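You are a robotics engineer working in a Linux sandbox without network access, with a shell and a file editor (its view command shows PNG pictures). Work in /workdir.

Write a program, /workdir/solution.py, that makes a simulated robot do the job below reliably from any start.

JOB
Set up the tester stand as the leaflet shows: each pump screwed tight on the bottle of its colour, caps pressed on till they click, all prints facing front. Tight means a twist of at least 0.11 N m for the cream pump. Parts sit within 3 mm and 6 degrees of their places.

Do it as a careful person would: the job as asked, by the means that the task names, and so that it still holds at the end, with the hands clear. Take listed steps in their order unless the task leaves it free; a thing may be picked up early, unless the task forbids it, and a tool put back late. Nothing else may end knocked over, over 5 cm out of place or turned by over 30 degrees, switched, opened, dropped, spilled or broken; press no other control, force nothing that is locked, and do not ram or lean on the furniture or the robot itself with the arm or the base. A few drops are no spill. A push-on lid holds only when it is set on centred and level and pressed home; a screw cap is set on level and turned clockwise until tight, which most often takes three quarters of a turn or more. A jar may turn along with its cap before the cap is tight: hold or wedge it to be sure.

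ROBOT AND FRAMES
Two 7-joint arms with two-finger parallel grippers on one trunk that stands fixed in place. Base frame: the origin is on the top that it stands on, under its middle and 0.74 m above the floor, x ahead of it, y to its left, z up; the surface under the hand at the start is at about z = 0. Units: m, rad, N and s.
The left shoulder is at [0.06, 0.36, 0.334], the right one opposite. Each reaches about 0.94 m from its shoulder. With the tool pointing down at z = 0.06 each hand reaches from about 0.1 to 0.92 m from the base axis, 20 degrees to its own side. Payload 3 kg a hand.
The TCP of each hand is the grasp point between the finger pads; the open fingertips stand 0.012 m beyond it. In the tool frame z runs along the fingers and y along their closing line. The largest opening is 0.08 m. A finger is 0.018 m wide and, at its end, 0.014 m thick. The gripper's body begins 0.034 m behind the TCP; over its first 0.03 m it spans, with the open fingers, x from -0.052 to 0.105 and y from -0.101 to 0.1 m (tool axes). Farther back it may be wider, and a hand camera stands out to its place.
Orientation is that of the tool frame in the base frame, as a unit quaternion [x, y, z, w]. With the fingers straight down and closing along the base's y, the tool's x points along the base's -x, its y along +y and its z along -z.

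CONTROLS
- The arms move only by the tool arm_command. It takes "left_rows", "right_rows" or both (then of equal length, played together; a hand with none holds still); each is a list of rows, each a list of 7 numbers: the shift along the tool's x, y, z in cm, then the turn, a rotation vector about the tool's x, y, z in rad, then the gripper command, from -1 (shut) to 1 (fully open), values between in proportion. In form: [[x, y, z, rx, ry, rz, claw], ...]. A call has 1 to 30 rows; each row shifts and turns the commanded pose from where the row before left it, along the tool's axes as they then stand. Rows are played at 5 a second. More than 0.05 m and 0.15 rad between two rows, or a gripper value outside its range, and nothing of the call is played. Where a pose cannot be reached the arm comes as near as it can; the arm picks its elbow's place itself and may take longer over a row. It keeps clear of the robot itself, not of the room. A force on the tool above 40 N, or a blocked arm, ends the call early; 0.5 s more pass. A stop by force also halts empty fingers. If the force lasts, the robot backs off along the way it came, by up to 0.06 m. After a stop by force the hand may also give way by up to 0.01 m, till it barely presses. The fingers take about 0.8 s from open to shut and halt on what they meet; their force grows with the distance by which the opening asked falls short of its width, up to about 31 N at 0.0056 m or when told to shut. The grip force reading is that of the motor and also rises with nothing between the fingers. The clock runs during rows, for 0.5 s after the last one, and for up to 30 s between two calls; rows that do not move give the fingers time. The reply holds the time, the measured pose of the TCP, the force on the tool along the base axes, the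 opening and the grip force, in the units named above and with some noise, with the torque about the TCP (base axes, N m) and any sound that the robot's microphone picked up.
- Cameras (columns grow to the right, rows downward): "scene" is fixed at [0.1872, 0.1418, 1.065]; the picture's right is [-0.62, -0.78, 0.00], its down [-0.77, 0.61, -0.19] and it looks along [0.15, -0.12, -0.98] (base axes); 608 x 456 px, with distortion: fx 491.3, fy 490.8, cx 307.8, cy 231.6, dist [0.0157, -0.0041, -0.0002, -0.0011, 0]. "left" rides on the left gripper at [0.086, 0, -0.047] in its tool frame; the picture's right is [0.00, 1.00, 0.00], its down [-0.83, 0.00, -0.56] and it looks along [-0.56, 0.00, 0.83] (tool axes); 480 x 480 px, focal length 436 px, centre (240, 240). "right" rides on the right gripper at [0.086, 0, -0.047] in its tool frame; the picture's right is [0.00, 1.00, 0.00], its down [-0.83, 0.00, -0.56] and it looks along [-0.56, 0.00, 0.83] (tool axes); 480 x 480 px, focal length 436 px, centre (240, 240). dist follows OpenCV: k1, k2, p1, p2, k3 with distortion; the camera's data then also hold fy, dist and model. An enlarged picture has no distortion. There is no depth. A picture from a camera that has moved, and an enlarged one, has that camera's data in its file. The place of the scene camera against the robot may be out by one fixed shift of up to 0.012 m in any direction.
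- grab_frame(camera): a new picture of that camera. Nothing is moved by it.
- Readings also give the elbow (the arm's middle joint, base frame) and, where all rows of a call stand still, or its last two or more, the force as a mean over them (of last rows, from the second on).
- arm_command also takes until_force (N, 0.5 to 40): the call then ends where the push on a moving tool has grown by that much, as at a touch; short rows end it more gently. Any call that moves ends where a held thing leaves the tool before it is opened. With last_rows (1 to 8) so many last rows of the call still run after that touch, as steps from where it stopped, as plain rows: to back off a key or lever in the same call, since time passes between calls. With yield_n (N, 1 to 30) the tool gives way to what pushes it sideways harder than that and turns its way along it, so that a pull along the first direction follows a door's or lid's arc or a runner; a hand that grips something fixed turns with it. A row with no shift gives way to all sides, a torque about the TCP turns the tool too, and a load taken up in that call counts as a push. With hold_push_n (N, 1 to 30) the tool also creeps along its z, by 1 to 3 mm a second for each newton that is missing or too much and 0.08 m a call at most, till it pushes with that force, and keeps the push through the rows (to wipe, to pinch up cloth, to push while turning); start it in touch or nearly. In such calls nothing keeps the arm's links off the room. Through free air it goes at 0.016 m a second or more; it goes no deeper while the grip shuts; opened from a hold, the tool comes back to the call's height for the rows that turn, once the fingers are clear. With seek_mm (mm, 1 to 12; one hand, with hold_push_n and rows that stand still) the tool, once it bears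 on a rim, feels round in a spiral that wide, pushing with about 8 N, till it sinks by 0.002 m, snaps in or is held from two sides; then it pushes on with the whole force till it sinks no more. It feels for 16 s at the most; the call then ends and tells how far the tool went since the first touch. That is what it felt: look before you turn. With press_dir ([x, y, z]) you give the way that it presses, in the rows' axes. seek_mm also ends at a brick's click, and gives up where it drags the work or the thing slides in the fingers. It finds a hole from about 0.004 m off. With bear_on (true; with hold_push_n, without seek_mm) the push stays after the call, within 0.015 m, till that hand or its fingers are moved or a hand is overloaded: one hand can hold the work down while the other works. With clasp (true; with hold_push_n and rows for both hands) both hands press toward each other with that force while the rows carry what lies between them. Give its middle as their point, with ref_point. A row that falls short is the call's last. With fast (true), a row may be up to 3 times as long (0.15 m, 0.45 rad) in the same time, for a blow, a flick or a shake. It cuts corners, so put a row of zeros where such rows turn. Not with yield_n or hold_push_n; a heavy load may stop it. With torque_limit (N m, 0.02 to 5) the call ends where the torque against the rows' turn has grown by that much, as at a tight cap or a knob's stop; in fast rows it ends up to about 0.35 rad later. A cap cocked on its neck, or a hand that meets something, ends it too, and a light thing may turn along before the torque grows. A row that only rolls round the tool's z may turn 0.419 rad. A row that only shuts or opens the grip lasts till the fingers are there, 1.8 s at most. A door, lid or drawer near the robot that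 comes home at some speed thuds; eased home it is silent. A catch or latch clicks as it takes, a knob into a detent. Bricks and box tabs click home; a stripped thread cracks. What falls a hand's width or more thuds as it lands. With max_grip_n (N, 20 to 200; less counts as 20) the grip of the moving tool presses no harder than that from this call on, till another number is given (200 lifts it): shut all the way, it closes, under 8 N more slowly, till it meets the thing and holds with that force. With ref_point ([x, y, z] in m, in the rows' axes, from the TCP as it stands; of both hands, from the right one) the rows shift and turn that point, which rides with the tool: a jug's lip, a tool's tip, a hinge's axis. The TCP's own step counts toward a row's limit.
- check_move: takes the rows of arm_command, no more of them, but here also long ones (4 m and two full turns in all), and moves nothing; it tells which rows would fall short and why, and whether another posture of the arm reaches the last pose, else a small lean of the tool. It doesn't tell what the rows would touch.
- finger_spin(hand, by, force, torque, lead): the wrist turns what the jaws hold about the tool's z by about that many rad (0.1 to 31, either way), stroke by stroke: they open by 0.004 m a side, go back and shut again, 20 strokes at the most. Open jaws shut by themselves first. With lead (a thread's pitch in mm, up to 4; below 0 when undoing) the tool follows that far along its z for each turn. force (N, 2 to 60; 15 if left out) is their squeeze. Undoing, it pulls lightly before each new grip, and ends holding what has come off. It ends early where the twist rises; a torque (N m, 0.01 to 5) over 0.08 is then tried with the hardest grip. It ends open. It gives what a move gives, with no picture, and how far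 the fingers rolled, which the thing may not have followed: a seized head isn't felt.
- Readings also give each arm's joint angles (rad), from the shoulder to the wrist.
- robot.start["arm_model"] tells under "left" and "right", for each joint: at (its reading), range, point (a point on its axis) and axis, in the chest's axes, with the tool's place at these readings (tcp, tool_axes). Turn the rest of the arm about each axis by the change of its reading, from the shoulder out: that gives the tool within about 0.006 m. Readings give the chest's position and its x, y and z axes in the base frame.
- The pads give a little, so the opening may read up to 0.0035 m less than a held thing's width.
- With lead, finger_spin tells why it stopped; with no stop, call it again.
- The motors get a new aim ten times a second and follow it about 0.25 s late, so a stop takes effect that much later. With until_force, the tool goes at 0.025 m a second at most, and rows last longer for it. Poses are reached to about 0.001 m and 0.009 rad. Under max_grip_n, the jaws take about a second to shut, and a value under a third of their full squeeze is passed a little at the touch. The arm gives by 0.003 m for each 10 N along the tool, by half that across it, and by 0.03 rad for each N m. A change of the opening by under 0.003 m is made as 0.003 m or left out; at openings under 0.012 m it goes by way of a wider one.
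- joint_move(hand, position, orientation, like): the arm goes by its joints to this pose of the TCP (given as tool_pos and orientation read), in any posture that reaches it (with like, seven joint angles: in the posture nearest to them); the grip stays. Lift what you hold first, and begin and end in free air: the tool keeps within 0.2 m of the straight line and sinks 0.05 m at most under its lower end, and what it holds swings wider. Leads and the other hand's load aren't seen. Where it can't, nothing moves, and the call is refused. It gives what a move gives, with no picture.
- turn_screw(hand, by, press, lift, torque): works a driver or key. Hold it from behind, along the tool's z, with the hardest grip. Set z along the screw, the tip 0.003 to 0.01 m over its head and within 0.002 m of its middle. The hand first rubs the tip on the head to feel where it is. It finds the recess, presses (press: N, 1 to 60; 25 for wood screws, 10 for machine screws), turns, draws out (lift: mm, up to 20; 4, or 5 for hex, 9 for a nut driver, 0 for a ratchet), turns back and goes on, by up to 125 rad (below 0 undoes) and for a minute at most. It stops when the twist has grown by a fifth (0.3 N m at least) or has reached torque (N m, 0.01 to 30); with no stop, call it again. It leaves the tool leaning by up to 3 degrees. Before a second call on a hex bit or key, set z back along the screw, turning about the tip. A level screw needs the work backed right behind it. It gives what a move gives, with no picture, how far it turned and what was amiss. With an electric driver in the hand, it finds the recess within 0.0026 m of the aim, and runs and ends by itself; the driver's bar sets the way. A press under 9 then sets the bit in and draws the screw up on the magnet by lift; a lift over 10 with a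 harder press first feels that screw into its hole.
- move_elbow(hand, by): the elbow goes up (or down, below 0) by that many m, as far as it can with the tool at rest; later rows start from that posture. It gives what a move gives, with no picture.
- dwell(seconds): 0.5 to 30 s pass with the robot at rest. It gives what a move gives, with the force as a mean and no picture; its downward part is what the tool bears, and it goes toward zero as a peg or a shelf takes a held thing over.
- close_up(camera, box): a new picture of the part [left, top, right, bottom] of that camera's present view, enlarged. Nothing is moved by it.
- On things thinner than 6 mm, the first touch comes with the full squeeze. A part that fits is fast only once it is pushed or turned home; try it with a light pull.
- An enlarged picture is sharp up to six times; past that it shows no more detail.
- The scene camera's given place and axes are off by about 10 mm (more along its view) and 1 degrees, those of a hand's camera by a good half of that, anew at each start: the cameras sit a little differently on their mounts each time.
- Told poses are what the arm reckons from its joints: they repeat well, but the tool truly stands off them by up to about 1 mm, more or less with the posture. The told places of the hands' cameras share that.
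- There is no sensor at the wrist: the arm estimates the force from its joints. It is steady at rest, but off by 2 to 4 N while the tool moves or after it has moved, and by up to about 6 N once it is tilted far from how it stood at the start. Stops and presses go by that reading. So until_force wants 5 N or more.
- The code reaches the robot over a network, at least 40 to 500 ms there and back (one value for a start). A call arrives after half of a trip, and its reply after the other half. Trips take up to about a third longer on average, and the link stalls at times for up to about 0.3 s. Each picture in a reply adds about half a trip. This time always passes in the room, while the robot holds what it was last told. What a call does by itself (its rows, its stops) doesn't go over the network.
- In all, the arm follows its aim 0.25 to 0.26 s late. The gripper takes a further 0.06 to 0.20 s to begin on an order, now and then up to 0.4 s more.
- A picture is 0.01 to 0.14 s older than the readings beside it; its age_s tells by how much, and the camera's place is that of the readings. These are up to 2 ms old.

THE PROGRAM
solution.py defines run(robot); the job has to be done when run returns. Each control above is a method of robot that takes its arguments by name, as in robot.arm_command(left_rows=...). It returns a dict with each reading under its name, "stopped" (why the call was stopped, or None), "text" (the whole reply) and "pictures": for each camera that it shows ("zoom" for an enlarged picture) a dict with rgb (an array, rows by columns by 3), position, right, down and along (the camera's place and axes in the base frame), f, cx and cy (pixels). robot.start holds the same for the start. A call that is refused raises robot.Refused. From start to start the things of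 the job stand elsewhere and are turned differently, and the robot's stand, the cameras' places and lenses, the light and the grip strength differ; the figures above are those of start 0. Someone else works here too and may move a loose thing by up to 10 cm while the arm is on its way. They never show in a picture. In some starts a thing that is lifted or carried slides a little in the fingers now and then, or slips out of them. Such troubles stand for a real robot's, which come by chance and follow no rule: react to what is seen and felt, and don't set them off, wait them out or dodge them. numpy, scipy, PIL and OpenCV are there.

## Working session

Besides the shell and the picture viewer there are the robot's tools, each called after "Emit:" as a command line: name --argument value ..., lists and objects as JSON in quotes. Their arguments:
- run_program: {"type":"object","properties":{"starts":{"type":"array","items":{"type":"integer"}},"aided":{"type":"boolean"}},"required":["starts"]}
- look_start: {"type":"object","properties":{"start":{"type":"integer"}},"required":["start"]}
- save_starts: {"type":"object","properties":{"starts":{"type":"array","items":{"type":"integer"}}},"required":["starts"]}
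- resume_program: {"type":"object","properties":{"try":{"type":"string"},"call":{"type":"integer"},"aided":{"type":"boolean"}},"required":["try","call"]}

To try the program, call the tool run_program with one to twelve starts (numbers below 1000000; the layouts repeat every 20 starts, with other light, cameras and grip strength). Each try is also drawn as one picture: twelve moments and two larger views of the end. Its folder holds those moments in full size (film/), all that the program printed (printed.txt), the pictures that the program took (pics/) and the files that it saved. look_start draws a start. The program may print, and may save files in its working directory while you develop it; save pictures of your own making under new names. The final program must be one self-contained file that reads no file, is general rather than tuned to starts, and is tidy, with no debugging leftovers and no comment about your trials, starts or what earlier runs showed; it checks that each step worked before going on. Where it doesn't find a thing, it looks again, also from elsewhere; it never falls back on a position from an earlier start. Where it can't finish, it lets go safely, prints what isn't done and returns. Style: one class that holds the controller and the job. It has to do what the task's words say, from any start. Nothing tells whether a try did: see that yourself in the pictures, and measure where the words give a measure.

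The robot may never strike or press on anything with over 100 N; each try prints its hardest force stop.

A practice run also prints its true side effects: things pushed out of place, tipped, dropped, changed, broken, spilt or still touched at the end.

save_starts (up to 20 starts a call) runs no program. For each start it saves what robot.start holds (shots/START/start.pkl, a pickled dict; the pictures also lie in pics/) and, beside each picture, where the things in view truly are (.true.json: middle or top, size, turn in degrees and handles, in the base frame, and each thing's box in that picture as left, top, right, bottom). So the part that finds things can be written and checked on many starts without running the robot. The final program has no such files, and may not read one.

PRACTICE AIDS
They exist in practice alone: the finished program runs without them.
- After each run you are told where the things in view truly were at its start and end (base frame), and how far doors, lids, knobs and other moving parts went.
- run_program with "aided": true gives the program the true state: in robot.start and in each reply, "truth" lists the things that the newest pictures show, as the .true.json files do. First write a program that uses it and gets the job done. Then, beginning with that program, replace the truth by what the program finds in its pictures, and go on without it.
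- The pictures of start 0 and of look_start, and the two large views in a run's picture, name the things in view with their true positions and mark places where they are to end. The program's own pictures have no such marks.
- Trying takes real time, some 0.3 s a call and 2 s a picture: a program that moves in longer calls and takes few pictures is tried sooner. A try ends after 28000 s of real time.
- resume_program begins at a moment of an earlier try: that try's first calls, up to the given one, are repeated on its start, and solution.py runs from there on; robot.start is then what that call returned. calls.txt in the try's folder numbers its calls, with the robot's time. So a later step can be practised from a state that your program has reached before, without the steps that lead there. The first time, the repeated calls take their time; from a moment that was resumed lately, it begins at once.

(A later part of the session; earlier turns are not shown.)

Emit:
run_program --starts '[1013,1009,1019,1010,1016,1011,1001,1008]' --aided true

```text
start 1013: the program ran to its end; ended at 158 s after 70 calls; force stops 0; side effects: none; picture: runs/021_start1013/film.png
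truly, at the start (base frame, m): hand cream bottle middle [0.165, -0.14, 0.048], turned 11.0 degrees; hand cream bottle middle [0.076, 0.063, 0.048], turned 164.0 degrees; hand cream bottle middle [0.219, -0.085, 0.048], turned 146.0 degrees; poster card middle [0.211, 0.081, 0.098], turned -46.0 degrees; price block middle [0.34, -0.31, 0.013], turned 110.0 degrees; cream pump middle [0.658, -0.375, 0.064], turned -69.0 degrees; dust cap middle [0.456, -0.459, 0.015], turned -24.0 degrees; cream pump middle [0.619, -0.272, 0.064], turned -69.0 degrees; dust cap middle [0.497, -0.406, 0.015], turned -67.0 degrees; cream pump middle [0.638, -0.324, 0.064], turned -69.0 degrees; dust cap middle [0.567, -0.438, 0.015], turned -30.0 degrees; leaflet middle [0.638, 0.047, 0.273], turned -46.0 degrees; card rest middle [0.211, 0.081, 0.016], turned -46.0 degrees; pump rack middle [0.638, -0.324, 0.037], turned -69.0 degrees
truly, at the end (base frame, m): hand cream bottle middle [0.128, -0.224, 0.016], turned -37.0 degrees; hand cream bottle middle [0.076, 0.063, 0.048], turned 164.0 degrees; hand cream bottle middle [0.219, -0.085, 0.048], turned 146.0 degrees; poster card middle [0.211, 0.081, 0.098], turned -46.0 degrees; price block middle [0.34, -0.31, 0.013], turned 110.0 degrees; cream pump middle [0.658, -0.375, 0.064], turned -69.0 degrees; dust cap middle [0.456, -0.459, 0.015], turned -24.0 degrees; cream pump middle [0.619, -0.272, 0.064], turned -69.0 degrees; dust cap middle [0.497, -0.406, 0.015], turned -67.0 degrees; cream pump middle [0.638, -0.324, 0.064], turned -69.0 degrees; dust cap middle [0.567, -0.438, 0.015], turned -30.0 degrees
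[61 115s] STOP arm_command stopped in row 5 (left hand): the held thing left the tool; the commanded pose is now the measured one
Setback: the green bottle slipped out of the fingers.
Setback: no arm can take the green bottle to its place.
Setback: no arm can take the green bottle to its place.
Setback: no arm can take the green bottle to its place.
Setback: no arm can take the green bottle to its place.
Setback: no arm can take the green bottle to its place.
Setback: no arm can take the green bottle to its place.
Setback: no arm can take the green bottle to its place.
[70 158s] LEFT ['the green bottle in its socket', 'the pink bottle in its socket', 'the orange bottle in its socket', 'the green pump on its bottle', 'the green pump screwed tight', 'the pink pump on its bottle', 'the pink pump screwed tight', 'the orange pump on its bottle', 'the orange pump screwed tight', 'a cap on the green pump', "the green pump's cap pressed home", 'a cap on the pink pump', "the pink pump's cap pressed home", 'a cap on the orange pump', "the orange pump's cap pressed home", 'the price block in its slot', 'the card in its slot']
[70 158s] real 240s cpu 52s pictures 27

start 1009: the program ran to its end; ended at 1168 s after 601 calls; force stops 0; side effects: none; picture: runs/021_start1009/film.png
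truly, at the start (base frame, m): hand cream bottle middle [0.07, 0.128, 0.048], turned 119.0 degrees; hand cream bottle middle [-0.038, 0.16, 0.048], turned -78.0 degrees; hand cream bottle middle [0.08, -0.09, 0.048], turned 145.0 degrees; poster card middle [0.213, 0.187, 0.098], turned -28.0 degrees; price block middle [0.451, -0.023, 0.013], turned 136.0 degrees; cream pump middle [0.603, -0.277, 0.064], turned -11.0 degrees; dust cap middle [0.387, -0.286, 0.015], turned -65.0 degrees; cream pump middle [0.495, -0.256, 0.064], turned -11.0 degrees; dust cap middle [0.416, -0.366, 0.015], turned -40.0 degrees; cream pump middle [0.549, -0.267, 0.064], turned -11.0 degrees; dust cap middle [0.49, -0.46, 0.015], turned -42.0 degrees; leaflet middle [0.554, 0.13, 0.273], turned -45.0 degrees; pump rack middle [0.549, -0.267, 0.037], turned -11.0 degrees
truly, at the end (base frame, m): hand cream bottle middle [0.265, -0.039, 0.06], turned -44.0 degrees; hand cream bottle middle [0.325, -0.099, 0.06], turned -44.0 degrees; hand cream bottle middle [0.386, -0.159, 0.06], turned -46.0 degrees; poster card middle [0.368, -0.057, 0.102], turned -45.0 degrees; price block middle [0.287, -0.137, 0.025], turned -45.0 degrees; cream pump middle [0.265, -0.039, 0.084], turned -131.0 degrees; dust cap middle [0.325, -0.099, 0.126], turned -68.0 degrees; cream pump middle [0.325, -0.099, 0.084], turned -171.0 degrees; dust cap middle [0.265, -0.039, 0.126], turned 12.0 degrees; cream pump middle [0.386, -0.159, 0.084], turned -116.0 degrees; dust cap middle [0.386, -0.159, 0.126], turned -7.0 degrees
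[61 127s]    set_down block [ 0.4729 -0.5868  0.    ] [-0. -0.  1.]
Setback: the cap 1 is no longer where it was seen.
[596 1168s] LEFT []
[596 1168s] real 1444s cpu 159s pictures 118

start 1019: the program ran to its end; ended at 1141 s after 579 calls; force stops 0; side effects: none; picture: runs/021_start1019/film.png
truly, at the start (base frame, m): hand cream bottle middle [0.209, 0.321, 0.048], turned -67.0 degrees; hand cream bottle middle [0.377, 0.407, 0.048], turned -162.0 degrees; hand cream bottle middle [0.246, 0.051, 0.048], turned 101.0 degrees; poster card middle [0.479, 0.248, 0.098], turned -71.0 degrees; price block middle [0.149, 0.119, 0.013], turned 107.0 degrees; cream pump middle [0.437, -0.375, 0.064], turned -85.0 degrees; dust cap middle [0.191, -0.237, 0.015], turned -109.0 degrees; cream pump middle [0.427, -0.266, 0.064], turned -85.0 degrees; dust cap middle [0.283, -0.221, 0.015], turned 110.0 degrees; cream pump middle [0.432, -0.321, 0.064], turned -85.0 degrees; dust cap middle [0.32, -0.303, 0.015], turned 110.0 degrees; leaflet middle [0.678, -0.007, 0.273], turned -90.0 degrees; pump rack middle [0.432, -0.321, 0.037], turned -85.0 degrees; card rest middle [0.479, 0.248, 0.016], turned -71.0 degrees
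truly, at the end (base frame, m): hand cream bottle middle [0.36, 0.085, 0.06], turned -89.0 degrees; hand cream bottle middle [0.36, -0.001, 0.06], turned -90.0 degrees; hand cream bottle middle [0.36, -0.085, 0.06], turned -89.0 degrees; poster card middle [0.42, 0.0, 0.102], turned -90.0 degrees; price block middle [0.305, -0.001, 0.025], turned -90.0 degrees; cream pump middle [0.36, 0.085, 0.084], turned 165.0 degrees; dust cap middle [0.36, -0.001, 0.126], turned -72.0 degrees; cream pump middle [0.36, -0.001, 0.084], turned 126.0 degrees; dust cap middle [0.36, 0.085, 0.126], turned 153.0 degrees; cream pump middle [0.36, -0.085, 0.084], turned 119.0 degrees; dust cap middle [0.36, -0.085, 0.126], turned 135.0 degrees
Setback: the card does not sit in its place.
[575 1141s] LEFT []
[575 1141s] real 1361s cpu 127s pictures 111

start 1010: the program ran to its end; ended at 1115 s after 608 calls; force stops 0; side effects: none; picture: runs/021_start1010/film.png
truly, at the start (base frame, m): hand cream bottle middle [0.281, 0.424, 0.048], turned -59.0 degrees; hand cream bottle middle [0.207, 0.507, 0.048], turned 95.0 degrees; hand cream bottle middle [0.314, 0.357, 0.048], turned -84.0 degrees; poster card middle [0.436, 0.374, 0.098], turned -123.0 degrees; price block middle [0.475, 0.159, 0.013], turned -89.0 degrees; cream pump middle [0.553, -0.186, 0.064], turned -55.0 degrees; dust cap middle [0.275, -0.089, 0.015], turned -97.0 degrees; cream pump middle [0.49, -0.096, 0.064], turned -55.0 degrees; dust cap middle [0.22, -0.21, 0.015], turned -48.0 degrees; cream pump middle [0.522, -0.141, 0.064], turned -55.0 degrees; dust cap middle [0.3, -0.235, 0.015], turned -118.0 degrees; leaflet middle [0.681, 0.102, 0.273], turned -90.0 degrees;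 pump rack middle [0.522, -0.141, 0.037], turned -55.0 degrees; card rest middle [0.436, 0.374, 0.016], turned -123.0 degrees
truly, at the end (base frame, m): hand cream bottle middle [0.36, 0.185, 0.06], turned -90.0 degrees; hand cream bottle middle [0.36, 0.1, 0.06], turned -90.0 degrees; hand cream bottle middle [0.36, 0.015, 0.06], turned -90.0 degrees; poster card middle [0.436, 0.374, 0.098], turned -123.0 degrees; price block middle [0.408, -0.362, 0.013], turned -135.0 degrees; cream pump middle [0.36, 0.185, 0.092], turned 56.0 degrees; dust cap middle [0.275, -0.089, 0.015], turned -97.0 degrees; cream pump middle [0.49, -0.096, 0.064], turned -56.0 degrees; dust cap middle [0.22, -0.21, 0.015], turned -48.0 degrees; cream pump middle [0.52, -0.141, 0.064], turned -56.0 degrees; dust cap middle [0.3, -0.235, 0.015], turned -118.0 degrees
[59 122s]    set_down block [ 0.4191 -0.3501  0.    ] [-0. -0.  1.]
Setback: the green pump does not sit in its place.
Setback: the green pump was not found.
Setback: the green pump was not found.
Setback: the green pump was not found.
Setback: the green pump was not found.
Setback: the green pump was not found.
Setback: the green pump was not found.
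Setback: the green pump was not found.
[606 1115s] LEFT ['the green pump on its bottle', 'the green pump screwed tight', 'the pink pump on its bottle', 'the pink pump screwed tight', 'the orange pump on its bottle', 'the orange pump screwed tight', 'a cap on the green pump', "the green pump's cap pressed home", 'a cap on the pink pump', "the pink pump's cap pressed home", 'a cap on the orange pump', "the orange pump's cap pressed home", 'the price block in its slot', 'the card in its slot']
[606 1115s] real 1227s cpu 173s pictures 223

start 1016: the program ran to its end; ended at 760 s after 364 calls; force stops 0; side effects: none; picture: runs/021_start1016/film.png
truly, at the start (base frame, m): hand cream bottle middle [0.335, 0.219, 0.048], turned -81.0 degrees; hand cream bottle middle [0.289, 0.092, 0.048], turned -20.0 degrees; poster card middle [0.498, 0.175, 0.098], turned -60.0 degrees; price block middle [0.102, 0.116, 0.013], turned -67.0 degrees; cream pump middle [0.481, -0.38, 0.064], turned -121.0 degrees; dust cap middle [0.2, -0.317, 0.015], turned -67.0 degrees; cream pump middle [0.538, -0.285, 0.064], turned -121.0 degrees; dust cap middle [0.392, -0.427, 0.015], turned -89.0 degrees; cream pump middle [0.509, -0.332, 0.064], turned -121.0 degrees; dust cap middle [0.365, -0.493, 0.015], turned 84.0 degrees; leaflet middle [0.683, -0.062, 0.273], turned -90.0 degrees; pump rack middle [0.509, -0.332, 0.037], turned -121.0 degrees; card rest middle [0.498, 0.175, 0.016], turned -60.0 degrees
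truly, at the end (base frame, m): hand cream bottle middle [0.36, -0.016, 0.06], turned -90.0 degrees; hand cream bottle middle [0.36, -0.1, 0.06], turned -90.0 degrees; hand cream bottle middle [0.36, -0.185, 0.06], turned -90.0 degrees; poster card middle [0.498, 0.175, 0.098], turned -60.0 degrees; price block middle [0.102, 0.116, 0.013], turned -67.0 degrees; cream pump middle [0.36, -0.016, 0.084], turned 113.0 degrees; dust cap middle [0.2, -0.317, 0.015], turned -67.0 degrees; cream pump middle [0.36, -0.1, 0.084], turned -146.0 degrees; dust cap middle [0.392, -0.427, 0.015], turned -89.0 degrees; cream pump middle [0.36, -0.185, 0.084], turned 36.0 degrees; dust cap middle [0.36, -0.016, 0.126], turned -163.0 degrees
Setback: no arm can take the cap 2 to its place.
Setback: no arm can take the cap 2 to its place.
Setback: no arm can take the cap 2 to its place.
Setback: no arm can take the cap 2 to its place.
Setback: no arm can take the cap 2 to its place.
Setback: no arm can take the cap 2 to its place.
Setback: no arm can take the cap 2 to its place.
Setback: no arm can take the cap 2 to its place.
[364 760s] LEFT ['a cap on the pink pump', "the pink pump's cap pressed home", 'a cap on the orange pump', "the orange pump's cap pressed home", 'the price block in its slot', 'the card in its slot']
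[364 760s] real 1278s cpu 375s pictures 76

start 1011: the program ran to its end; ended at 1092 s after 575 calls; force stops 0; side effects: none; picture: runs/021_start1011/film.png
truly, at the start (base frame, m): hand cream bottle middle [0.251, 0.534, 0.048], turned -96.0 degrees; hand cream bottle middle [0.275, 0.677, 0.048], turned -32.0 degrees; hand cream bottle middle [0.315, 0.425, 0.048], turned -37.0 degrees; poster card middle [0.425, 0.55, 0.098], turned -73.0 degrees; price block middle [0.427, 0.379, 0.013], turned -179.0 degrees; cream pump middle [0.51, -0.103, 0.064], turned -84.0 degrees; dust cap middle [0.271, -0.047, 0.015], turned -128.0 degrees; cream pump middle [0.498, 0.006, 0.064], turned -84.0 degrees; dust cap middle [0.416, -0.144, 0.015], turned -8.0 degrees; cream pump middle [0.504, -0.048, 0.064], turned -84.0 degrees; dust cap middle [0.347, -0.162, 0.015], turned -64.0 degrees; leaflet middle [0.684, 0.2, 0.273], turned -90.0 degrees; pump rack middle [0.504, -0.048, 0.037], turned -84.0 degrees; card rest middle [0.425, 0.55, 0.016], turned -73.0 degrees
truly, at the end (base frame, m): hand cream bottle middle [0.36, 0.285, 0.06], turned -90.0 degrees; hand cream bottle middle [0.36, 0.2, 0.06], turned -90.0 degrees; hand cream bottle middle [0.361, 0.115, 0.06], turned -90.0 degrees; poster card middle [0.42, 0.2, 0.102], turned -90.0 degrees; price block middle [0.306, 0.2, 0.025], turned -90.0 degrees; cream pump middle [0.36, 0.285, 0.084], turned 139.0 degrees; dust cap middle [0.36, 0.285, 0.126], turned -112.0 degrees; cream pump middle [0.36, 0.2, 0.084], turned 138.0 degrees; dust cap middle [0.361, 0.115, 0.126], turned 14.0 degrees; cream pump middle [0.361, 0.115, 0.084], turned 127.0 degrees; dust cap middle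 [0.36, 0.2, 0.126], turned -40.0 degrees
[53 103s]    set_down block [0.1199 0.6495 0.    ] [ 0. -0.  1.]
[571 1092s] LEFT []
[571 1092s] real 1378s cpu 138s pictures 111

start 1001: the program ran to its end; ended at 1348 s after 710 calls; force stops 0; side effects: none; picture: runs/021_start1001/film.png
truly, at the start (base frame, m): hand cream bottle middle [0.248, 0.05, 0.048], turned -46.0 degrees; hand cream bottle middle [0.22, 0.168, 0.048], turned -124.0 degrees; hand cream bottle middle [0.32, 0.057, 0.048], turned -74.0 degrees; poster card middle [0.478, 0.057, 0.098], turned -122.0 degrees; price block middle [0.3, -0.382, 0.013], turned 6.0 degrees; cream pump middle [0.552, -0.479, 0.064], turned -71.0 degrees; dust cap middle [0.366, -0.499, 0.015], turned -60.0 degrees; cream pump middle [0.516, -0.375, 0.064], turned -71.0 degrees; dust cap middle [0.339, -0.556, 0.015], turned -98.0 degrees; cream pump middle [0.534, -0.427, 0.064], turned -71.0 degrees; dust cap middle [0.267, -0.619, 0.015], turned 138.0 degrees; leaflet middle [0.684, -0.2, 0.273], turned -90.0 degrees; card rest middle [0.478, 0.057, 0.016], turned -122.0 degrees; pump rack middle [0.534, -0.427, 0.037], turned -71.0 degrees
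truly, at the end (base frame, m): hand cream bottle middle [0.36, -0.2, 0.06], turned -90.0 degrees; hand cream bottle middle [0.361, -0.285, 0.06], turned -90.0 degrees; poster card middle [0.478, 0.057, 0.098], turned -122.0 degrees; cream pump middle [0.516, -0.375, 0.064], turned -72.0 degrees; cream pump middle [0.533, -0.428, 0.064], turned -72.0 degrees
[17 29s] STOP joint_move stopped (left hand): the arm was blocked; the commanded pose is now the measured one
Setback: the left arm was stopped on its way: stopped (left hand): the arm was blocked; the commanded pose is now the measured one.
[76 159s] STOP arm_command stopped in row 5 (right hand): the held thing left the tool; the commanded pose is now the measured one
Setback: the block slipped out of the fingers.
[94 220s] STOP arm_command stopped in row 4 (right hand): the held thing left the tool; the commanded pose is now the measured one
Setback: the block slipped out of the fingers.
[115 256s]    set_down block [0.3679 0.2404 0.06  ] [-1.  0. -0.]
[147 317s]    set_down block [ 0.4208 -0.6503  0.    ] [0. 0. 1.]
[179 371s] STOP joint_move stopped (right hand): the held thing left the tool; the commanded pose is now the measured one
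Setback: the green bottle slipped out of the fingers.
[200 417s]    set_down green bottle [0.3587 0.2496 0.    ] [ 0. -0.  1.]
Setback: the green pump does not sit in its place.
Setback: the green pump was not found.
Setback: the green pump was not found.
Setback: the green pump was not found.
Setback: the green pump was not found.
Setback: the green pump was not found.
Setback: the green pump was not found.
Setback: the green pump was not found.
[710 1348s] LEFT ['the green pump on its bottle', 'the green pump screwed tight', 'the pink pump on its bottle', 'the pink pump screwed tight', 'the orange pump on its bottle', 'the orange pump screwed tight', 'a cap on the green pump', "the green pump's cap pressed home", 'a cap on the pink pump', "the pink pump's cap pressed home", 'a cap on the orange pump', "the orange pump's cap pressed home", 'the price block in its slot', 'the card in its slot']
[710 1348s] real 1509s cpu 272s pictures 259

start 1008: the program ran to its end; ended at 1032 s after 532 calls; force stops 0; side effects: none; picture: runs/021_start1008/film.png
truly, at the start (base frame, m): hand cream bottle middle [0.161, -0.121, 0.048], turned -43.0 degrees; hand cream bottle middle [0.147, 0.118, 0.048], turned -58.0 degrees; hand cream bottle middle [0.226, -0.058, 0.048], turned -85.0 degrees; poster card middle [0.373, 0.06, 0.098], turned -53.0 degrees; price block middle [0.36, -0.376, 0.013], turned -133.0 degrees; cream pump middle [0.645, -0.321, 0.064], turned -71.0 degrees; dust cap middle [0.474, -0.346, 0.015], turned -80.0 degrees; cream pump middle [0.609, -0.217, 0.064], turned -71.0 degrees; dust cap middle [0.454, -0.464, 0.015], turned -20.0 degrees; cream pump middle [0.627, -0.269, 0.064], turned -71.0 degrees; dust cap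 middle [0.591, -0.508, 0.015], turned 179.0 degrees; leaflet middle [0.625, 0.059, 0.273], turned -45.0 degrees; pump rack middle [0.627, -0.269, 0.037], turned -71.0 degrees; card rest middle [0.373, 0.06, 0.016], turned -53.0 degrees
truly, at the end (base frame, m): hand cream bottle middle [0.336, -0.11, 0.06], turned -45.0 degrees; hand cream bottle middle [0.396, -0.17, 0.06], turned -44.0 degrees; hand cream bottle middle [0.457, -0.229, 0.06], turned -45.0 degrees; poster card middle [0.438, -0.127, 0.102], turned -45.0 degrees; price block middle [0.357, -0.208, 0.025], turned -45.0 degrees; cream pump middle [0.336, -0.11, 0.084], turned 132.0 degrees; dust cap middle [0.336, -0.11, 0.126], turned -45.0 degrees; cream pump middle [0.396, -0.17, 0.084], turned 140.0 degrees; dust cap middle [0.396, -0.17, 0.126], turned 25.0 degrees; cream pump middle [0.457, -0.229, 0.084], turned 117.0 degrees; dust cap middle [0.457, -0.229, 0.126], turned -133.0 degrees
Setback: the cap 1 is no longer where it was seen.
Setback: the cap 3 stopped 7 mm short of its seat.
[532 1032s] LEFT []
[532 1032s] real 1224s cpu 96s pictures 105
```

```bash
cd /workdir && sed -n 1,330p src/30_vision.py
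```

```text
    # Pictures

    def view_of(self, picture, camera):
        """A picture with its camera's data, in colours relative to the table's."""
        rgb = cv2.GaussianBlur(np.asarray(picture["rgb"], np.float32), (0, 0), 0.6)
        told = shift(*picture["position"])
        told[:3, :3] = Rotation.from_matrix(
            np.array([picture["right"], picture["down"], picture["along"]]).T).as_matrix()
        return Record(camera=camera, told=told, error=np.eye(4), raw=rgb, masks={},
                      balls=POLE,
                      focal=np.array([picture["f"], picture.get("fy", picture["f"])]),
                      centre=np.array([picture["cx"], picture["cy"]]) - 0.5,
                      lens=np.array(picture.get("dist", np.zeros(5)), float),
                      size=np.array(rgb.shape[1::-1]))

    def snapshot(self, camera):
        """A new picture, with balls round the robot as it then stood."""
        view = self.view_of(self.call("grab_frame", camera=camera)["pictures"][camera], camera)
        for arm in self.arms.values():
            centres, radii = self.arm_balls(arm, self.posture(arm), self.hand_balls(self.width(arm)))
            radii += np.where(np.arange(len(radii)) < len(arm.radii), -0.012, 0.0025)
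            view.balls = np.vstack([view.balls, np.column_stack([centres, radii])])
        return view

    def robot_depths(self, view):
        """How far off the robot itself stands in each pixel."""
        if "robot" not in view.masks:
            view.masks["robot"] = np.full(view.size[::-1], 9, np.float32)
            pixels, depths = self.project(view, view.balls[:, :3])
            for index in np.argsort(-depths):
                radius, depth = view.balls[index, 3], depths[index]
                if depth > radius + 0.01:
                    cv2.circle(view.masks["robot"], tuple(map(int, pixels[index])),
                               int(radius * view.focal[0] / depth), float(depth), -1)
        return view.masks["robot"]

    def eye(self, view):
        return view.told @ self.mount[view.camera] @ view.error

    def project(self, view, points):
        """Pixels and depths of points of the base frame."""
        eye = self.eye(view)
        seen = (points - eye[:3, 3]) @ eye[:3, :3]
        flat = seen[..., :2] / np.maximum(seen[..., 2:], 0.01)
        square = np.minimum((flat ** 2).sum(-1, keepdims=True), 1.0)
        flat = flat * (1 + square * (view.lens[0] + square * view.lens[1]))
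        return flat * view.focal + view.centre, seen[..., 2]

    def point_at(self, view, pixels, height):
        """Where the rays through these pixels meet a level plane."""
        eye = self.eye(view)
        flat = (np.asarray(pixels, float) - view.centre) / view.focal
        flat = flat / (1 + view.lens[0] * (flat ** 2).sum(-1, keepdims=True))
        rays = np.concatenate([flat, np.ones_like(flat[..., :1])], -1) @ eye[:3, :3].T
        return eye[:3, 3] + rays * (height - eye[2, 3]) / np.minimum(rays[..., 2:], -0.05)

    @staticmethod
    def sample(image, pixels):
        if not len(pixels):
            return np.zeros(pixels.shape[:-1] + image.shape[2:])
        places = pixels.reshape(len(pixels), -1, 2).astype(np.float32)
        values = cv2.remap(image, places, None, cv2.INTER_LINEAR, borderMode=cv2.BORDER_REPLICATE)
        return values.reshape(pixels.shape[:-1] + image.shape[2:])

    @staticmethod
    def chroma(rgb):
        """Redness, yellowness and brightness."""
        red, green, blue = np.moveaxis(rgb, -1, 0)
        total = red + green + blue
        scale = 1.5 / (total + 0.2)
        return (red - green) * scale, ((red + green) / 2 - blue) * 1.15 * scale, total / 3

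    def balance(self, views):
        """Learns the colour that the table has in a camera: the commonest warm one."""
        rgb = np.concatenate([view.raw[::4, ::4].reshape(-1, 3) for view in views])
        red, yellow, bright = self.chroma(rgb / 150)
        warm = (bright > 0.45) & (bright < 1.55) & (yellow > 0.05)
        counts, reds, yellows = np.histogram2d(
            red[warm], yellow[warm], [np.arange(-0.1, 0.2, 0.004), np.arange(0, 0.32, 0.004)])
        counts = cv2.GaussianBlur(counts, (0, 0), 2)
        peaks = np.argwhere((counts == cv2.dilate(counts, np.ones((7, 7))))
                            & (counts > 0.3 * counts.max()))
        row, column = peaks[peaks[:, 1].argmax()]
        table = warm & (np.hypot(red - reds[row] - 0.002, yellow - yellows[column] - 0.002) < 0.02)
        self.table_colour[views[0].camera] = np.median(rgb[table], 0)
        for view in views:
            view.masks = {}

    def mask(self, view, colour):
        """How much each pixel has this colour, from 0 to 255."""
        if colour not in view.masks:
            red, yellow, bright = self.chroma(
                cv2.GaussianBlur(view.raw, (0, 0), 0.8) / self.table_colour[view.camera].astype(np.float32))
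            warmth, across = 0.55 * red + 0.83 * yellow, red - 0.68 * yellow
            shares = {
                "green": ramp(-red, 0.05, 0.14) * ramp(yellow, -0.08, -0.03),
                "pink": ramp(across, 0.05, 0.14) * ramp(red, 0.04, 0.1),
                "orange": ramp(warmth, 0.22, 0.34) * ramp(red, 0.11, 0.17),
                "yellow": ramp(-across, 0.045, 0.085) * ramp(red, -0.05, -0.02),
                "wood": ramp(warmth, 0.08, 0.16) * ramp(-warmth, -0.42, -0.34) * ramp(-abs(across), -0.07, -0.04),
                "teal": ramp(-red, 0.045, 0.075) * ramp(-yellow, 0.06, 0.1) * ramp(bright, 0.4, 0.5),
                "white": ramp(-yellow, 0.02, 0.05) * ramp(-abs(red + 0.015), -0.05, -0.035) * ramp(bright, 0.4, 0.55),
                "slate": np.maximum(ramp(-yellow, 0.04, 0.08) * ramp(-bright, -1.1, -0.9), ramp(-bright, -0.2, -0.12)),
            }
            view.masks.update({name: (255 * share).astype(np.uint8) for name, share in shares.items()})
        return view.masks[colour]

    def share(self, view, colour, pixels):
        return self.sample(self.mask(view, colour), pixels) / 255

    def tone(self, view, pixels):
        """The colours at some pixels, relative to the table's."""
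        return self.sample(view.raw, pixels) / self.table_colour[view.camera]

    # Fitting models to pictures

    @staticmethod
    def behind(eye, points, boxes, grow):
        """Which points have one of the boxes between them and the eye."""
        way = eye - points
        way = np.where(abs(way) < 1e-9, 1e-9, way)[:, None]
        near = (boxes[:, 0] - grow - points[:, None]) / way
        far = (boxes[:, 1] + grow - points[:, None]) / way
        enter, leave = np.minimum(near, far).max(-1), np.maximum(near, far).min(-1)
        return ((enter < leave) & (leave > 0) & (enter < 1)).any(1)

    def visible(self, view, points, thing):
        """Which points lie in the picture, not hidden by the robot or by other things."""
        pixels, depth = self.project(view, points)
        shown = (depth > 0.03) & ((pixels > 4) & (pixels < view.size - 5)).all(1)
        column, row = np.clip(pixels, 0, view.size - 1).astype(int).T
        shown &= self.robot_depths(view)[row, column] > depth - 0.012
        eye = self.eye(view)[:3, 3]
        for other in self.things.values():
            if other is not thing and other.pose is not None and shown.any():
                local = apply(inverse(other.pose), np.vstack([eye, points]))
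                lifted = local[1:] + unit(local[0] - local[1:]) * 0.004
                shown &= ~self.behind(local[0], lifted, other.shape.boxes, 0.0007)
        return shown

    def in_front(self, view, pose, hull):
        """The part of a convex piece that lies before the camera."""
        ahead = self.project(view, apply(pose, hull))[1][:, None] - 0.025
        front = ahead[:, 0] > 0
        part = ahead[front, None] / (ahead[front, None] - ahead[~front])
        cuts = hull[front, None] + part * (hull[~front] - hull[front, None])
        return np.vstack([hull[front], cuts.reshape(-1, 3)])

    def outline(self, view, thing, pose, coloured=False):
        """Visible points on the outline of a thing or of its coloured part, with outward
        normals in the picture."""
        points, normals, polygons = [], [], []
        for hull in thing.shape.patches if coloured else thing.shape.hulls:
            if coloured and thing.colour == "white":  # lower down it takes on the table's colour
                hull = hull[(hull - thing.shape.middle) @ pose[2, :3] > -MM]
            hull = self.in_front(view, pose, hull)
            if len(hull) < 4:
                return np.zeros((0, 3)), np.zeros((0, 2))
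            pixels, depth = self.project(view, apply(pose, hull))
            ring = cv2.convexHull(pixels.astype(np.float32), returnPoints=False)[:, 0]
            ring = np.append(ring, ring[0])
            sides = np.diff(pixels[ring], axis=0)
            outward = unit(sides[:, ::-1] * [1, -1])
            arc = np.append(0, np.cumsum(length(sides) + 1e-6))
            step = max(3.0, thing.shape.size / 50 * view.focal[0] / depth.mean())
            where = np.interp(np.arange(step / 2, arc[-1], step), arc, np.arange(len(arc)))
            side = where.astype(int)
            points.append(hull[ring[side]] + (where - side)[:, None]
                          * (hull[ring[side + 1]] - hull[ring[side]]))
            normals.append(outward[side])
            polygons.append((outward, (outward * pixels[ring[:-1]]).sum(1)))
        owner = np.repeat(np.arange(len(points)), [len(part) for part in points])
        points, normals = np.concatenate(points), np.concatenate(normals)
        eye = apply(inverse(pose), self.eye(view)[None, :3, 3])[0]
        keep = ~self.behind(eye, points, thing.shape.shades, 0.0)
        points = apply(pose, points)
        pixels = self.project(view, points)[0] + normals
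        for index, (outward, offset) in enumerate(polygons):
            keep &= (owner == index) | ((pixels @ outward.T - offset).max(1) > 1)
        keep &= self.visible(view, points, thing)
        return points[keep], normals[keep]

    def inner_lines(self, view, thing, pose):
        """Visible points on the lines within a thing's outline, with their normals."""
        points, ways, facing = np.moveaxis(thing.shape.lines, 1, 0)
        eye = apply(inverse(pose), self.eye(view)[None, :3, 3])[0]
        keep = (unit(eye - points) * facing).sum(1) > 0.2
        keep &= ~self.behind(eye, points, thing.shape.boxes, -0.0003)
        ahead, points = apply(pose, points + ways * MM), apply(pose, points)
        keep &= self.visible(view, points, thing)
        along = self.project(view, ahead[keep])[0] - self.project(view, points[keep])[0]
        return points[keep], unit(along[:, ::-1] * [1, -1])

    @staticmethod
    def crossings(pixels, normals, steps):
        """Pixels across each edge, in three rows along it."""
        along = normals[:, None, None, ::-1] * [1, -1] * np.array([-2, 0, 2])[:, None]
        return pixels[:, None, None] + normals[:, None, None] * steps[:, None, None] + along

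    def colour_steps(self, view, colour, pixels, normals, reach):
        """How far outward the colour ends at each point, and how clearly."""
        width = int(np.clip(reach / 3, 2, 6))
        steps = np.arange(-int(reach) - width, int(reach) + width) + 0.5
        profile = self.share(view, colour, self.crossings(pixels, normals, steps)).mean(2)
        total = np.cumsum(np.pad(profile, ((0, 0), (1, 0))), 1)
        drop = (2 * total[:, width:-width] - total[:, :-2 * width] - total[:, 2 * width:]) / width
        offsets = np.arange(-int(reach), int(reach) + 1)
        best = (drop * np.exp(-0.3 * (offsets / reach) ** 2)).argmax(1)
        return offsets[best], ramp(drop[np.arange(len(best)), best], 0.2, 0.6)

    def sharp_edges(self, view, pixels, normals, reach):
        """The nearest edge at each point to a fraction of a pixel, and how clear it is."""
        steps = np.arange(-reach - 1, reach + 1.1, 0.5)
        profile = self.tone(view, self.crossings(pixels, normals, steps)).mean(2)
        slope = length(profile[:, 2:] - profile[:, :-2])
        before, peak, after = slope[:, :-2], slope[:, 1:-1], slope[:, 2:]
        steps = steps[2:-2]
        worth = np.sqrt(peak) * (peak >= before) * (peak >= after) * np.exp(-0.5 * (steps / reach) ** 2)
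        best = np.arange(len(worth)), worth.argmax(1)
        bend = np.minimum(before[best] - 2 * peak[best] + after[best], -1e-9)
        offsets = steps[best[1]] + np.clip(0.25 * (before[best] - after[best]) / bend, -0.25, 0.25)
        return offsets, ramp(peak[best], 0.008, 0.03) * (worth[best] > 0)

    def edge_errors(self, view, thing, pose, reach):
        """Model points, how they move the picture's edges, and how far off they are (m).
        A reach above 0 looks that far for the end of the thing's colour, one below 0 for a
        sharp edge; 0 takes the sharp edges close by, with those inside the outline."""
        points, normals = self.outline(view, thing, pose, reach > 0)
        if not reach:
            points, normals = map(np.concatenate, zip((points, normals),
                                                      self.inner_lines(view, thing, pose)))
        if len(points) < 6:
            return None
        pixels, depth = self.project(view, points)
        pixel = depth / view.focal[0]
        if reach > 0:
            offsets, clear = self.colour_steps(view, thing.colour, pixels, normals, max(3, reach / pixel.mean()))
            spread = np.maximum(pixel, reach / 3)
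        else:
            offsets, clear = self.sharp_edges(view, pixels, normals,
                                              np.clip(round((-reach or 0.0008) / pixel.mean()), 2, 8))
            spread = np.hypot(0.4 * pixel, 0.00015)
        inward = -(normals * (pixels - view.centre) / view.focal).sum(1)
        return points, np.column_stack([normals, inward]), offsets * pixel, spread, clear

    def fit(self, thing, views, pose, freedom, reaches, origin=None, calibrate=False):
        """Moves a pose till the model lies on the pictures' edges. freedom tells how far it
        may shift and turn (m, rad): about its middle, or in the frame origin. With
        calibrate, the camera's place on its mount and the arm's error in each picture are
        fitted as well."""
        axes = np.eye(3) if origin is None else origin[:3, :3]
        if calibrate:
            freedom = np.concatenate([freedom, MOUNT_ERROR, *[ARM_ERROR] * len(views)])
        stiffness, moved = 1 / np.square([*freedom, EDGE_ERROR]), np.zeros(len(freedom) + 1)
        for reach in reaches:
            pivot = apply(pose, thing.shape.middle[None])[0] if origin is None else origin[:3, 3]
            rows = []
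            for view in views:
                found = self.edge_errors(view, thing, pose, reach)
                if found is None:
                    continue
                points, push, error, spread, clear = found
                eye = self.eye(view)
                way, seen = push @ eye[:3, :3].T, (points - eye[:3, 3]) @ eye[:3, :3]
                slopes = [way @ axes, np.cross(points - pivot, way) @ axes]
                if calibrate:
                    own = -np.column_stack([push, np.cross(seen, push)])
                    slopes += [own] + [own * (other is view) for other in views]
                weight = clear * min(1, 60 / len(points))
                rows.append(np.column_stack([error, spread, weight, *slopes, np.ones(len(points))]))
            if not rows:
                continue
            rows = np.concatenate(rows)
            (error, spread, clear), slopes = rows[:, :3].T, rows[:, 3:]
            step = np.zeros(len(moved))
            for looseness in (4, 2, 1.5, 1.5, 1.5):
                weight = clear / (spread ** 2 + ((error - slopes @ step) / looseness) ** 2)
                step = np.linalg.solve((slopes.T * weight) @ slopes + np.diag(stiffness),
                                       (slopes.T * weight) @ error - stiffness * moved)
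            moved[:-1] += step[:-1]
            pose = frame(pivot + axes @ step[:3], axes @ step[3:6]) @ shift(*-pivot) @ pose
            if calibrate:
                mount, *errors = (frame(*part) for part in step[6:-1].reshape(-1, 2, 3))
                self.mount[views[0].camera] = self.mount[views[0].camera] @ mount
                for view, error in zip(views, errors):
                    view.error = view.error @ error
        return pose

    def snugness(self, thing, views, pose, slack=0.0):
        """The share of a model's edges that lie right on edges in the pictures."""
        scores = []
        for *_, error, spread, clear in filter(None, (self.edge_errors(view, thing, pose, 0) for view in views)):
            error = error - np.clip(np.median(error), -EDGE_ERROR, EDGE_ERROR)
            scores.append(clear * np.exp(-(error / (2 * spread + slack)) ** 2))
        return sum(map(sum, scores)) / (sum(map(len, scores)) + 5)

    def refit(self, thing, views, freedom=(0.002, 0.002, 1e-6, 1e-6, 1e-6, 0.004)):
        """The pose, within a few millimetres of the known one, that fits some pictures best."""
        fits = [self.fit(thing, views, shift(x, y) @ thing.pose, freedom, (-0.0015, -0.001, 0, 0))
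                for x, y in product((0, -0.002, 0.002), repeat=2)]
        return max(fits, key=lambda pose: self.snugness(thing, views, pose)
                   * np.exp(-(length(pose[:3, 3] - thing.pose[:3, 3]) / 0.007) ** 2))

    def support(self, thing, views, pose, slack=0.002):
        """The share of the outline where the thing's colour ends, and how many points show.
        The card has no one colour, so any sharp edge counts for it."""
        total = count = 0
        for view in views:
            points, normals = self.outline(view, thing, pose, thing.kind != "card")
            if len(points):
                pixels, depth = self.project(view, points)
                step = normals * np.maximum(2.0, slack * view.focal[0] / depth)[:, None]
                if thing.kind == "card":
                    offsets, clear = self.sharp_edges(view, pixels, normals, 4)
                    total += (clear * (abs(offsets) < 1.5)).sum()
                else:
                    deep, inside, outside = (self.share(view, thing.colour, pixels + way * step) for way in (-2, -1, 1))
                    total += (np.maximum(deep, inside) - outside).sum()
                count += len(points)
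        return total / max(count, 1), count

    # Finding things

    def blobs(self, thing, view, height):
        """Pixels where a patch of the thing's colour and size shows, with how well its size fits."""
        mask = ((self.mask(view, thing.colour) > 127) & (self.robot_depths(view) > 5)).astype(np.uint8)
        for other in self.things.values():
            for hull in other.shape.hulls if other is not thing and other.pose is not None else ():
                pixels, depth = self.project(view, apply(other.pose, hull))
```

```bash
cd /workdir && sed -n 331,600p src/30_vision.py
```

```text
                if depth.min() > 0.03:
                    cv2.fillConvexPoly(mask, cv2.convexHull(pixels.astype(np.int32)), 0)
        mask = cv2.morphologyEx(mask, cv2.MORPH_OPEN, np.ones((3, 3), np.uint8))
        mask = cv2.morphologyEx(mask, cv2.MORPH_CLOSE, np.ones((7, 7), np.uint8))
        _, _, stats, centres = cv2.connectedComponentsWithStats(mask)
        places = self.point_at(view, centres[1:], height)
        depths = self.project(view, places)[1]
        share = stats[1:, cv2.CC_STAT_AREA] * (depths / view.focal[0]) ** 2 / thing.shape.area
        keep = (share > 0.2) & (share < 3) & (length(places[:, :2]) < 1.1)
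        keep &= self.visible(view, places, thing) & (self.room_gaps(places, 0.0, [thing]) > 0.002)
        return [(min(part, 1 / part), view, pixel) for part, pixel in zip(share[keep], centres[1:][keep])]

    def guesses(self, thing, views):
        """Sets of poses that a thing may have at one place, the likelier places first."""
        holder, places = HOLDERS.get(thing.kind, (None, ()))
        if holder and self.things[holder].pose is not None:
            yield [self.things[holder].pose @ place for place in places]
        if thing.last_seen is not None and thing.seat is not None:
            yield [self.first_rest(thing)]
        rests = [resting(thing.shape, up) for up in thing.shape.rests]
        heights = [apply(rest, thing.shape.middle[None])[0, 2] for rest in rests]
        found = [blob for view in views if rests for blob in self.blobs(thing, view, heights[0])]
        for _, view, pixel in sorted(found, key=lambda blob: -blob[0])[:10]:
            reach, poses = min(thing.shape.size / 8, 0.025), []
            asides = [np.zeros(3), *(circle(50, 0, 6) if thing is self.stand else ())]
            for rest, height in zip(rests, heights):
                place = self.point_at(view, pixel, height) * [1, 1, 0]
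                yaws = np.linspace(0, 2 * np.pi, thing.shape.turns if upright(rest) else 9, endpoint=False)
                fits = [self.fit(thing, [view], frame(place + aside, yaw * UP) @ rest, LOOSE,
                                 (reach, reach / 2, reach / 3)) for aside, yaw in product(asides, yaws)]
                poses += sorted(fits, key=lambda pose: -self.credit(thing, [view], pose, reach / 4))[:1 + len(asides)]
            yield poses

    def credit(self, thing, views, pose, slack=0.002):
        """The support of a pose, less where little of it shows."""
        share, count = self.support(thing, views, pose, slack)
        return share * count / (count + 10)

    def merit(self, thing, views, pose):
        """How well a pose agrees with both the colours and the edges, from 0 to 1."""
        return (self.credit(thing, views, pose) + self.snugness(thing, views, pose, EDGE_ERROR)) / 2

    def refined(self, thing, views, pose, freedom=NEAR):
        """A pose fitted from up to a centimetre off. The card can only lean in its slot."""
        if thing.kind != "card":
            return self.fit(thing, views, pose, freedom, (0.008, 0.005, 0.003, -0.002, 0, 0))
        fits = [self.fit(thing, views, pose @ spin(x=lean), LEANING, (-0.002, -0.0015, -0.001, 0, 0), pose)
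                for lean in np.linspace(-2.5, 2.5, 5) * DEGREE]
        return max(fits, key=lambda fit: self.snugness(thing, views, fit, EDGE_ERROR))

    def has_room(self, thing, pose):
        """Whether the core of a thing in this pose keeps out of all other things."""
        low, high = thing.shape.boxes[0]
        core = (low + high) / 2 + 0.35 * (high - low) * np.array(list(product((-1, 0, 1), repeat=3)))
        return self.room_gaps(apply(pose, core), 0.0, [thing]).min() > 0

    def best_views(self, thing, views, pose):
        """The few pictures that show most of a thing; a corner alone fits many things."""
        return sorted(views, key=lambda view: -len(self.outline(view, thing, pose)[0]))[:3]

    def locate(self, thing, views):
        """Looks for a thing all over some pictures; tells whether it was found. Once it has
        been lost, it may have either end up, or lie askew on something."""
        best, found, thing.pose, lost = 0.0, None, None, thing.last_seen is not None
        for poses in self.guesses(thing, views):
            for pose in poses:
                some = self.best_views(thing, views, pose)
                pose = self.refined(thing, some, pose)
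                merit = self.merit(thing, some, pose) - 0.05 * (not upright(pose))
                if merit > best and self.credit(thing, some, pose) > 0.42 and self.has_room(thing, pose):
                    best, found = merit, pose
            if best > 0.75:
                break
        if lost and 0 < best < 0.65:
            some = self.best_views(thing, views, found)
            askew = self.refined(thing, some, self.refined(thing, some, found, ASKEW), ASKEW)
            if self.merit(thing, some, askew) > best + 0.15:
                best, found = self.merit(thing, some, askew), askew
        thing.pose = found if best > 0.52 * lost else None
        thing.votes = np.array([0.0 if lost or upright(twin) else -10.0 for twin in thing.shape.twins])
        return thing.pose is not None

    def confirm(self, thing, views):
        """Refines a thing's pose where it was last seen; tells whether it is still there.
        The card's place is that of its rest, which shows from all sides."""
        pose, rest = thing.pose, self.things["rest"]
        if thing.kind == "card" and rest.pose is not None and length((pose - rest.pose)[:3, 3]) < 0.03:
            if not self.confirm(rest, views):
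                return False
            pose = rest.pose @ HOLDERS["card"][1][0] @ spin(z=np.pi * (pose[:3, 0] @ rest.pose[:3, 0] < 0))
        fitted = self.refined(thing, views, pose)
        there = self.credit(thing, views, fitted) > 0.4
        if there:
            thing.pose = pose if thing.kind == "card" else fitted
        return there

    def read_mark(self, thing, views):
        """Turns a thing's pose into the twin of it whose print or opening the pictures show."""
        if thing.kind in MARKS:
            twins = thing.shape.twins
            thing.votes += [sum(self.mark_shows(thing, view, thing.pose @ twin) for view in views) for twin in twins]
            best = thing.votes.argmax()
            thing.pose, thing.votes = thing.pose @ twins[best], thing.votes[np.arange(len(twins)) ^ best]

    @staticmethod
    def certainty(thing):
        return thing.votes[0] - thing.votes[1:].max(initial=-10)

    def mark_shows(self, thing, view, pose):
        """Up to 1 where the mark shows as the pose has it, down to -1 where it does not."""
        points, normal = apply(pose, MARKS[thing.kind][0]), pose[:3, :3] @ MARKS[thing.kind][1]
        way = self.eye(view)[:3, 3] - points.mean(0)
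        facing = unit(way) @ normal
        shown = self.visible(view, points, thing)
        if facing < 0.2 or shown.mean() < 0.5:
            return 0.0
        pixels = self.project(view, points)[0]
        tones = self.tone(view, pixels)
        if thing.kind == "bottle":  # a white label
            label = np.median(tones[shown], 0)
            marked = ramp(label.min() / label.max(), 0.65, 0.85)
        elif thing.kind == "cap":  # a dark hollow within the rim
            edge, hollow = np.median(tones[:, 1].reshape(2, -1), axis=1)
            marked = ramp(1 - hollow / edge, 0.08, 0.25)
        elif thing.kind == "block":  # fine lettering in the upper rows alone
            rows = tones[:, 1].reshape(-1, 6)
            fine, coarse = (gaussian_filter1d(rows, blur, axis=0) for blur in (0.8, 4))
            ink = (abs(fine - coarse) / coarse)[shown.reshape(-1, 6).mean(1) > 0.4]
            marked = ramp(np.median(ink[:, 3:]) - np.median(ink[:, :3]), 0.012, 0.03)
        else:  # a coloured band
            marked = ramp(self.share(view, thing.colour, pixels[shown]).mean(), 0.1, 0.4)
        return (2 * marked - 1) * shown.mean() * ramp(facing * 0.3 / length(way), 0.12, 0.6)

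    # Looking about

    def viewpoint(self, arms, target, distance, headings=None, leans=(0, 20, 34), thing=None):
        """The easiest arm and posture from which a camera sees a point, or None. The camera
        looks toward a heading (rad), leaning from straight down (degrees)."""
        headings = np.arange(0, 360, 30) * DEGREE if headings is None else headings
        choices = []
        for heading, lean in product(headings, np.array(leans) * DEGREE):
            eye = target - distance * np.array([np.sin(lean) * np.cos(heading),
                                                np.sin(lean) * np.sin(heading), -np.cos(lean)])
            pose = shift(*eye) @ pointing(heading, lean - CAMERA_PITCH) @ shift(*-CAMERA_PLACE)
            sight = np.linspace(target + 0.05 * unit(eye - target), eye, 14)
            hidden = (self.room_gaps(sight, 0.0, [thing]) < 0.012).any()
            for arm in arms:
                carried = self.carried_by(arm)
                other = self.other(arm)
                if self.hand_gaps(pose[None], carried).min() > 0.02:
                    found = self.best_posture(arm, [pose], carried,
                                              partner=None if other.load else self.parking(other))
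                    if found:
                        choices.append((found[0] + 3 * hidden + 0.6 * (arm is not self.active), arm, found[1]))
        return min(choices, key=lambda choice: choice[0])[1:] if choices else None

    def look_at(self, target, distance, arms=None, **options):
        """A list with a picture of a point from a hand's camera; empty if none can see it."""
        for _ in range(2):
            found = self.viewpoint(arms or self.arms.values(), target, distance, **options)
            if found:
                with suppress(NoWay):
                    self.take_turn(*found)
                    return [self.snapshot(found[0].hand)]
        return []

    def find_stand(self):
        """Finds the stand in the scene camera; else the arms draw in, and their cameras help."""
        stand, best, found = self.stand, 0.45, None
        for reach in (None, 0.36, 0.28):
            for arm in self.arms.values() if reach else ():
                pose = self.tool(arm)
                pose[:3, 3] = arm.base + unit((pose[:3, 3] - arm.base) * [1, 1, 0]) * reach + 0.38 * UP
                self.glide(arm, pose)
            for camera in ("scene", *HANDS) if reach else ("scene",):
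                views = [self.snapshot(camera)]
                self.balance(views)
                if self.locate(stand, views):
                    shown = self.visible(views[0], apply(stand.pose, stand.shape.corners), stand).mean()
                    merit = self.merit(stand, views, stand.pose) * ramp(shown, 0.2, 0.7)
                    best, found = max((best, found), (merit, stand.pose), key=lambda fit: fit[0])
            if best > 0.58:
                break
        stand.pose = found
        if found is None:
            raise Setback("the stand was not found")
        self.furnish()

    def furnish(self):
        """Tells from the stand's pose where the furniture is and where each part belongs."""
        if self.stand.pose[:2, 1] @ self.stand.pose[:2, 3] < 0:
            self.stand.pose = self.stand.pose @ spin(z=np.pi)
        self.things["shelf"].pose = self.stand.pose
        self.things["leaflet"].pose = self.stand.pose @ frame((0, 0.228, 0.14), (-29 * DEGREE, 0, 0))
        seats = {"block": (0, -54, 12), "card": (0, 60, 12)}
        for number, (colour, x) in enumerate(zip(COLOURS, (-85, 0, 85)), 1):
            seats.update({f"{colour} bottle": (x, 0, 12), f"{colour} pump": (x, 0, 94), f"cap {number}": (x, 0, 111)})
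        for name, place in seats.items():
            self.things[name].seat = self.stand.pose @ shift(*np.array(place) * MM)

    def calibrate(self, arm):
        """Learns how a hand's camera sits on its mount, from views of the stand."""
        middle = self.stand.pose[:3, 3]
        outward = np.arctan2(*(middle - arm.base)[1::-1])
        views, self.mount[arm.hand] = [], np.eye(4)
        for heading, leans, distance, ahead, aside in (
                (-100, (10, 25), 0.38, 0, 0.08), (-35, (35, 25), 0.45, 0, -0.1), (0, (-5, 5), 0.33, -0.05, 0),
                (0, (20, 10), 0.5, 0.1, 0), (35, (35, 25), 0.38, 0, 0.08), (100, (10, 25), 0.38, 0, -0.08)):
            heading = outward + heading * DEGREE
            target = middle + (spin(z=heading) @ shift(ahead, aside))[:3, 3]
            views += self.look_at(target, distance, [arm], leans=leans, thing=self.stand,
                                  headings=heading + np.array([-15, 0, 15]) * DEGREE)
        if len(views) < 3:
            raise Setback(f"the {arm.hand} camera cannot be brought over the stand")
        self.balance(views)
        pose = self.stand.pose
        for reaches in ((0.04, 0.03, 0.02, 0.012, 0.008, 0.005, 0.003), (-0.004, -0.003, -0.002, -0.002, 0, 0, 0, 0)):
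            pose = self.fit(self.stand, views, pose, (0.03, 0.03, 1e-6, 1e-6, 1e-6, 0.1), reaches,
                            calibrate=True)
            self.balance(views)
        if self.credit(self.stand, views, pose) < 0.5:
            raise Setback(f"the {arm.hand} camera does not see the stand where it should")
        self.stand.pose = pose
        self.furnish()
        return views

    def missing(self):
        return [thing for thing in self.things.values() if thing.colour and thing.pose is None]

    def take_stock(self, views):
        """Looks for the missing things, and measures them once all that hides them is known."""
        for thing in [thing for thing in self.missing() if self.locate(thing, views)]:
            self.confirm(thing, views)
            self.read_mark(thing, views)

    def survey(self, views=()):
        """Looks over the table, and again from elsewhere while something is missing."""
        views = list(views)
        spots = [(-0.22, 0.08), (-0.46, 0.06), (-0.42, -0.16), (-0.15, -0.2),
                 (0.12, -0.22), (0.4, -0.18), (0.32, 0.08)]
        wider = [(0.55, 0.05), (0.2, 0.15), (0, -0.3), (-0.1, 0.1), (-0.3, -0.05), (-0.6, -0.1), (-0.6, 0.2)]
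        for leans, spots in (((0, 15), spots), ((25, 35), wider), ((35, 45), spots)):
            for x, y in spots:
                views += self.look_at((self.stand.pose @ shift(x, y))[:3, 3], 0.44, leans=leans)
            self.take_stock(views)
            if not self.missing():
                return
```

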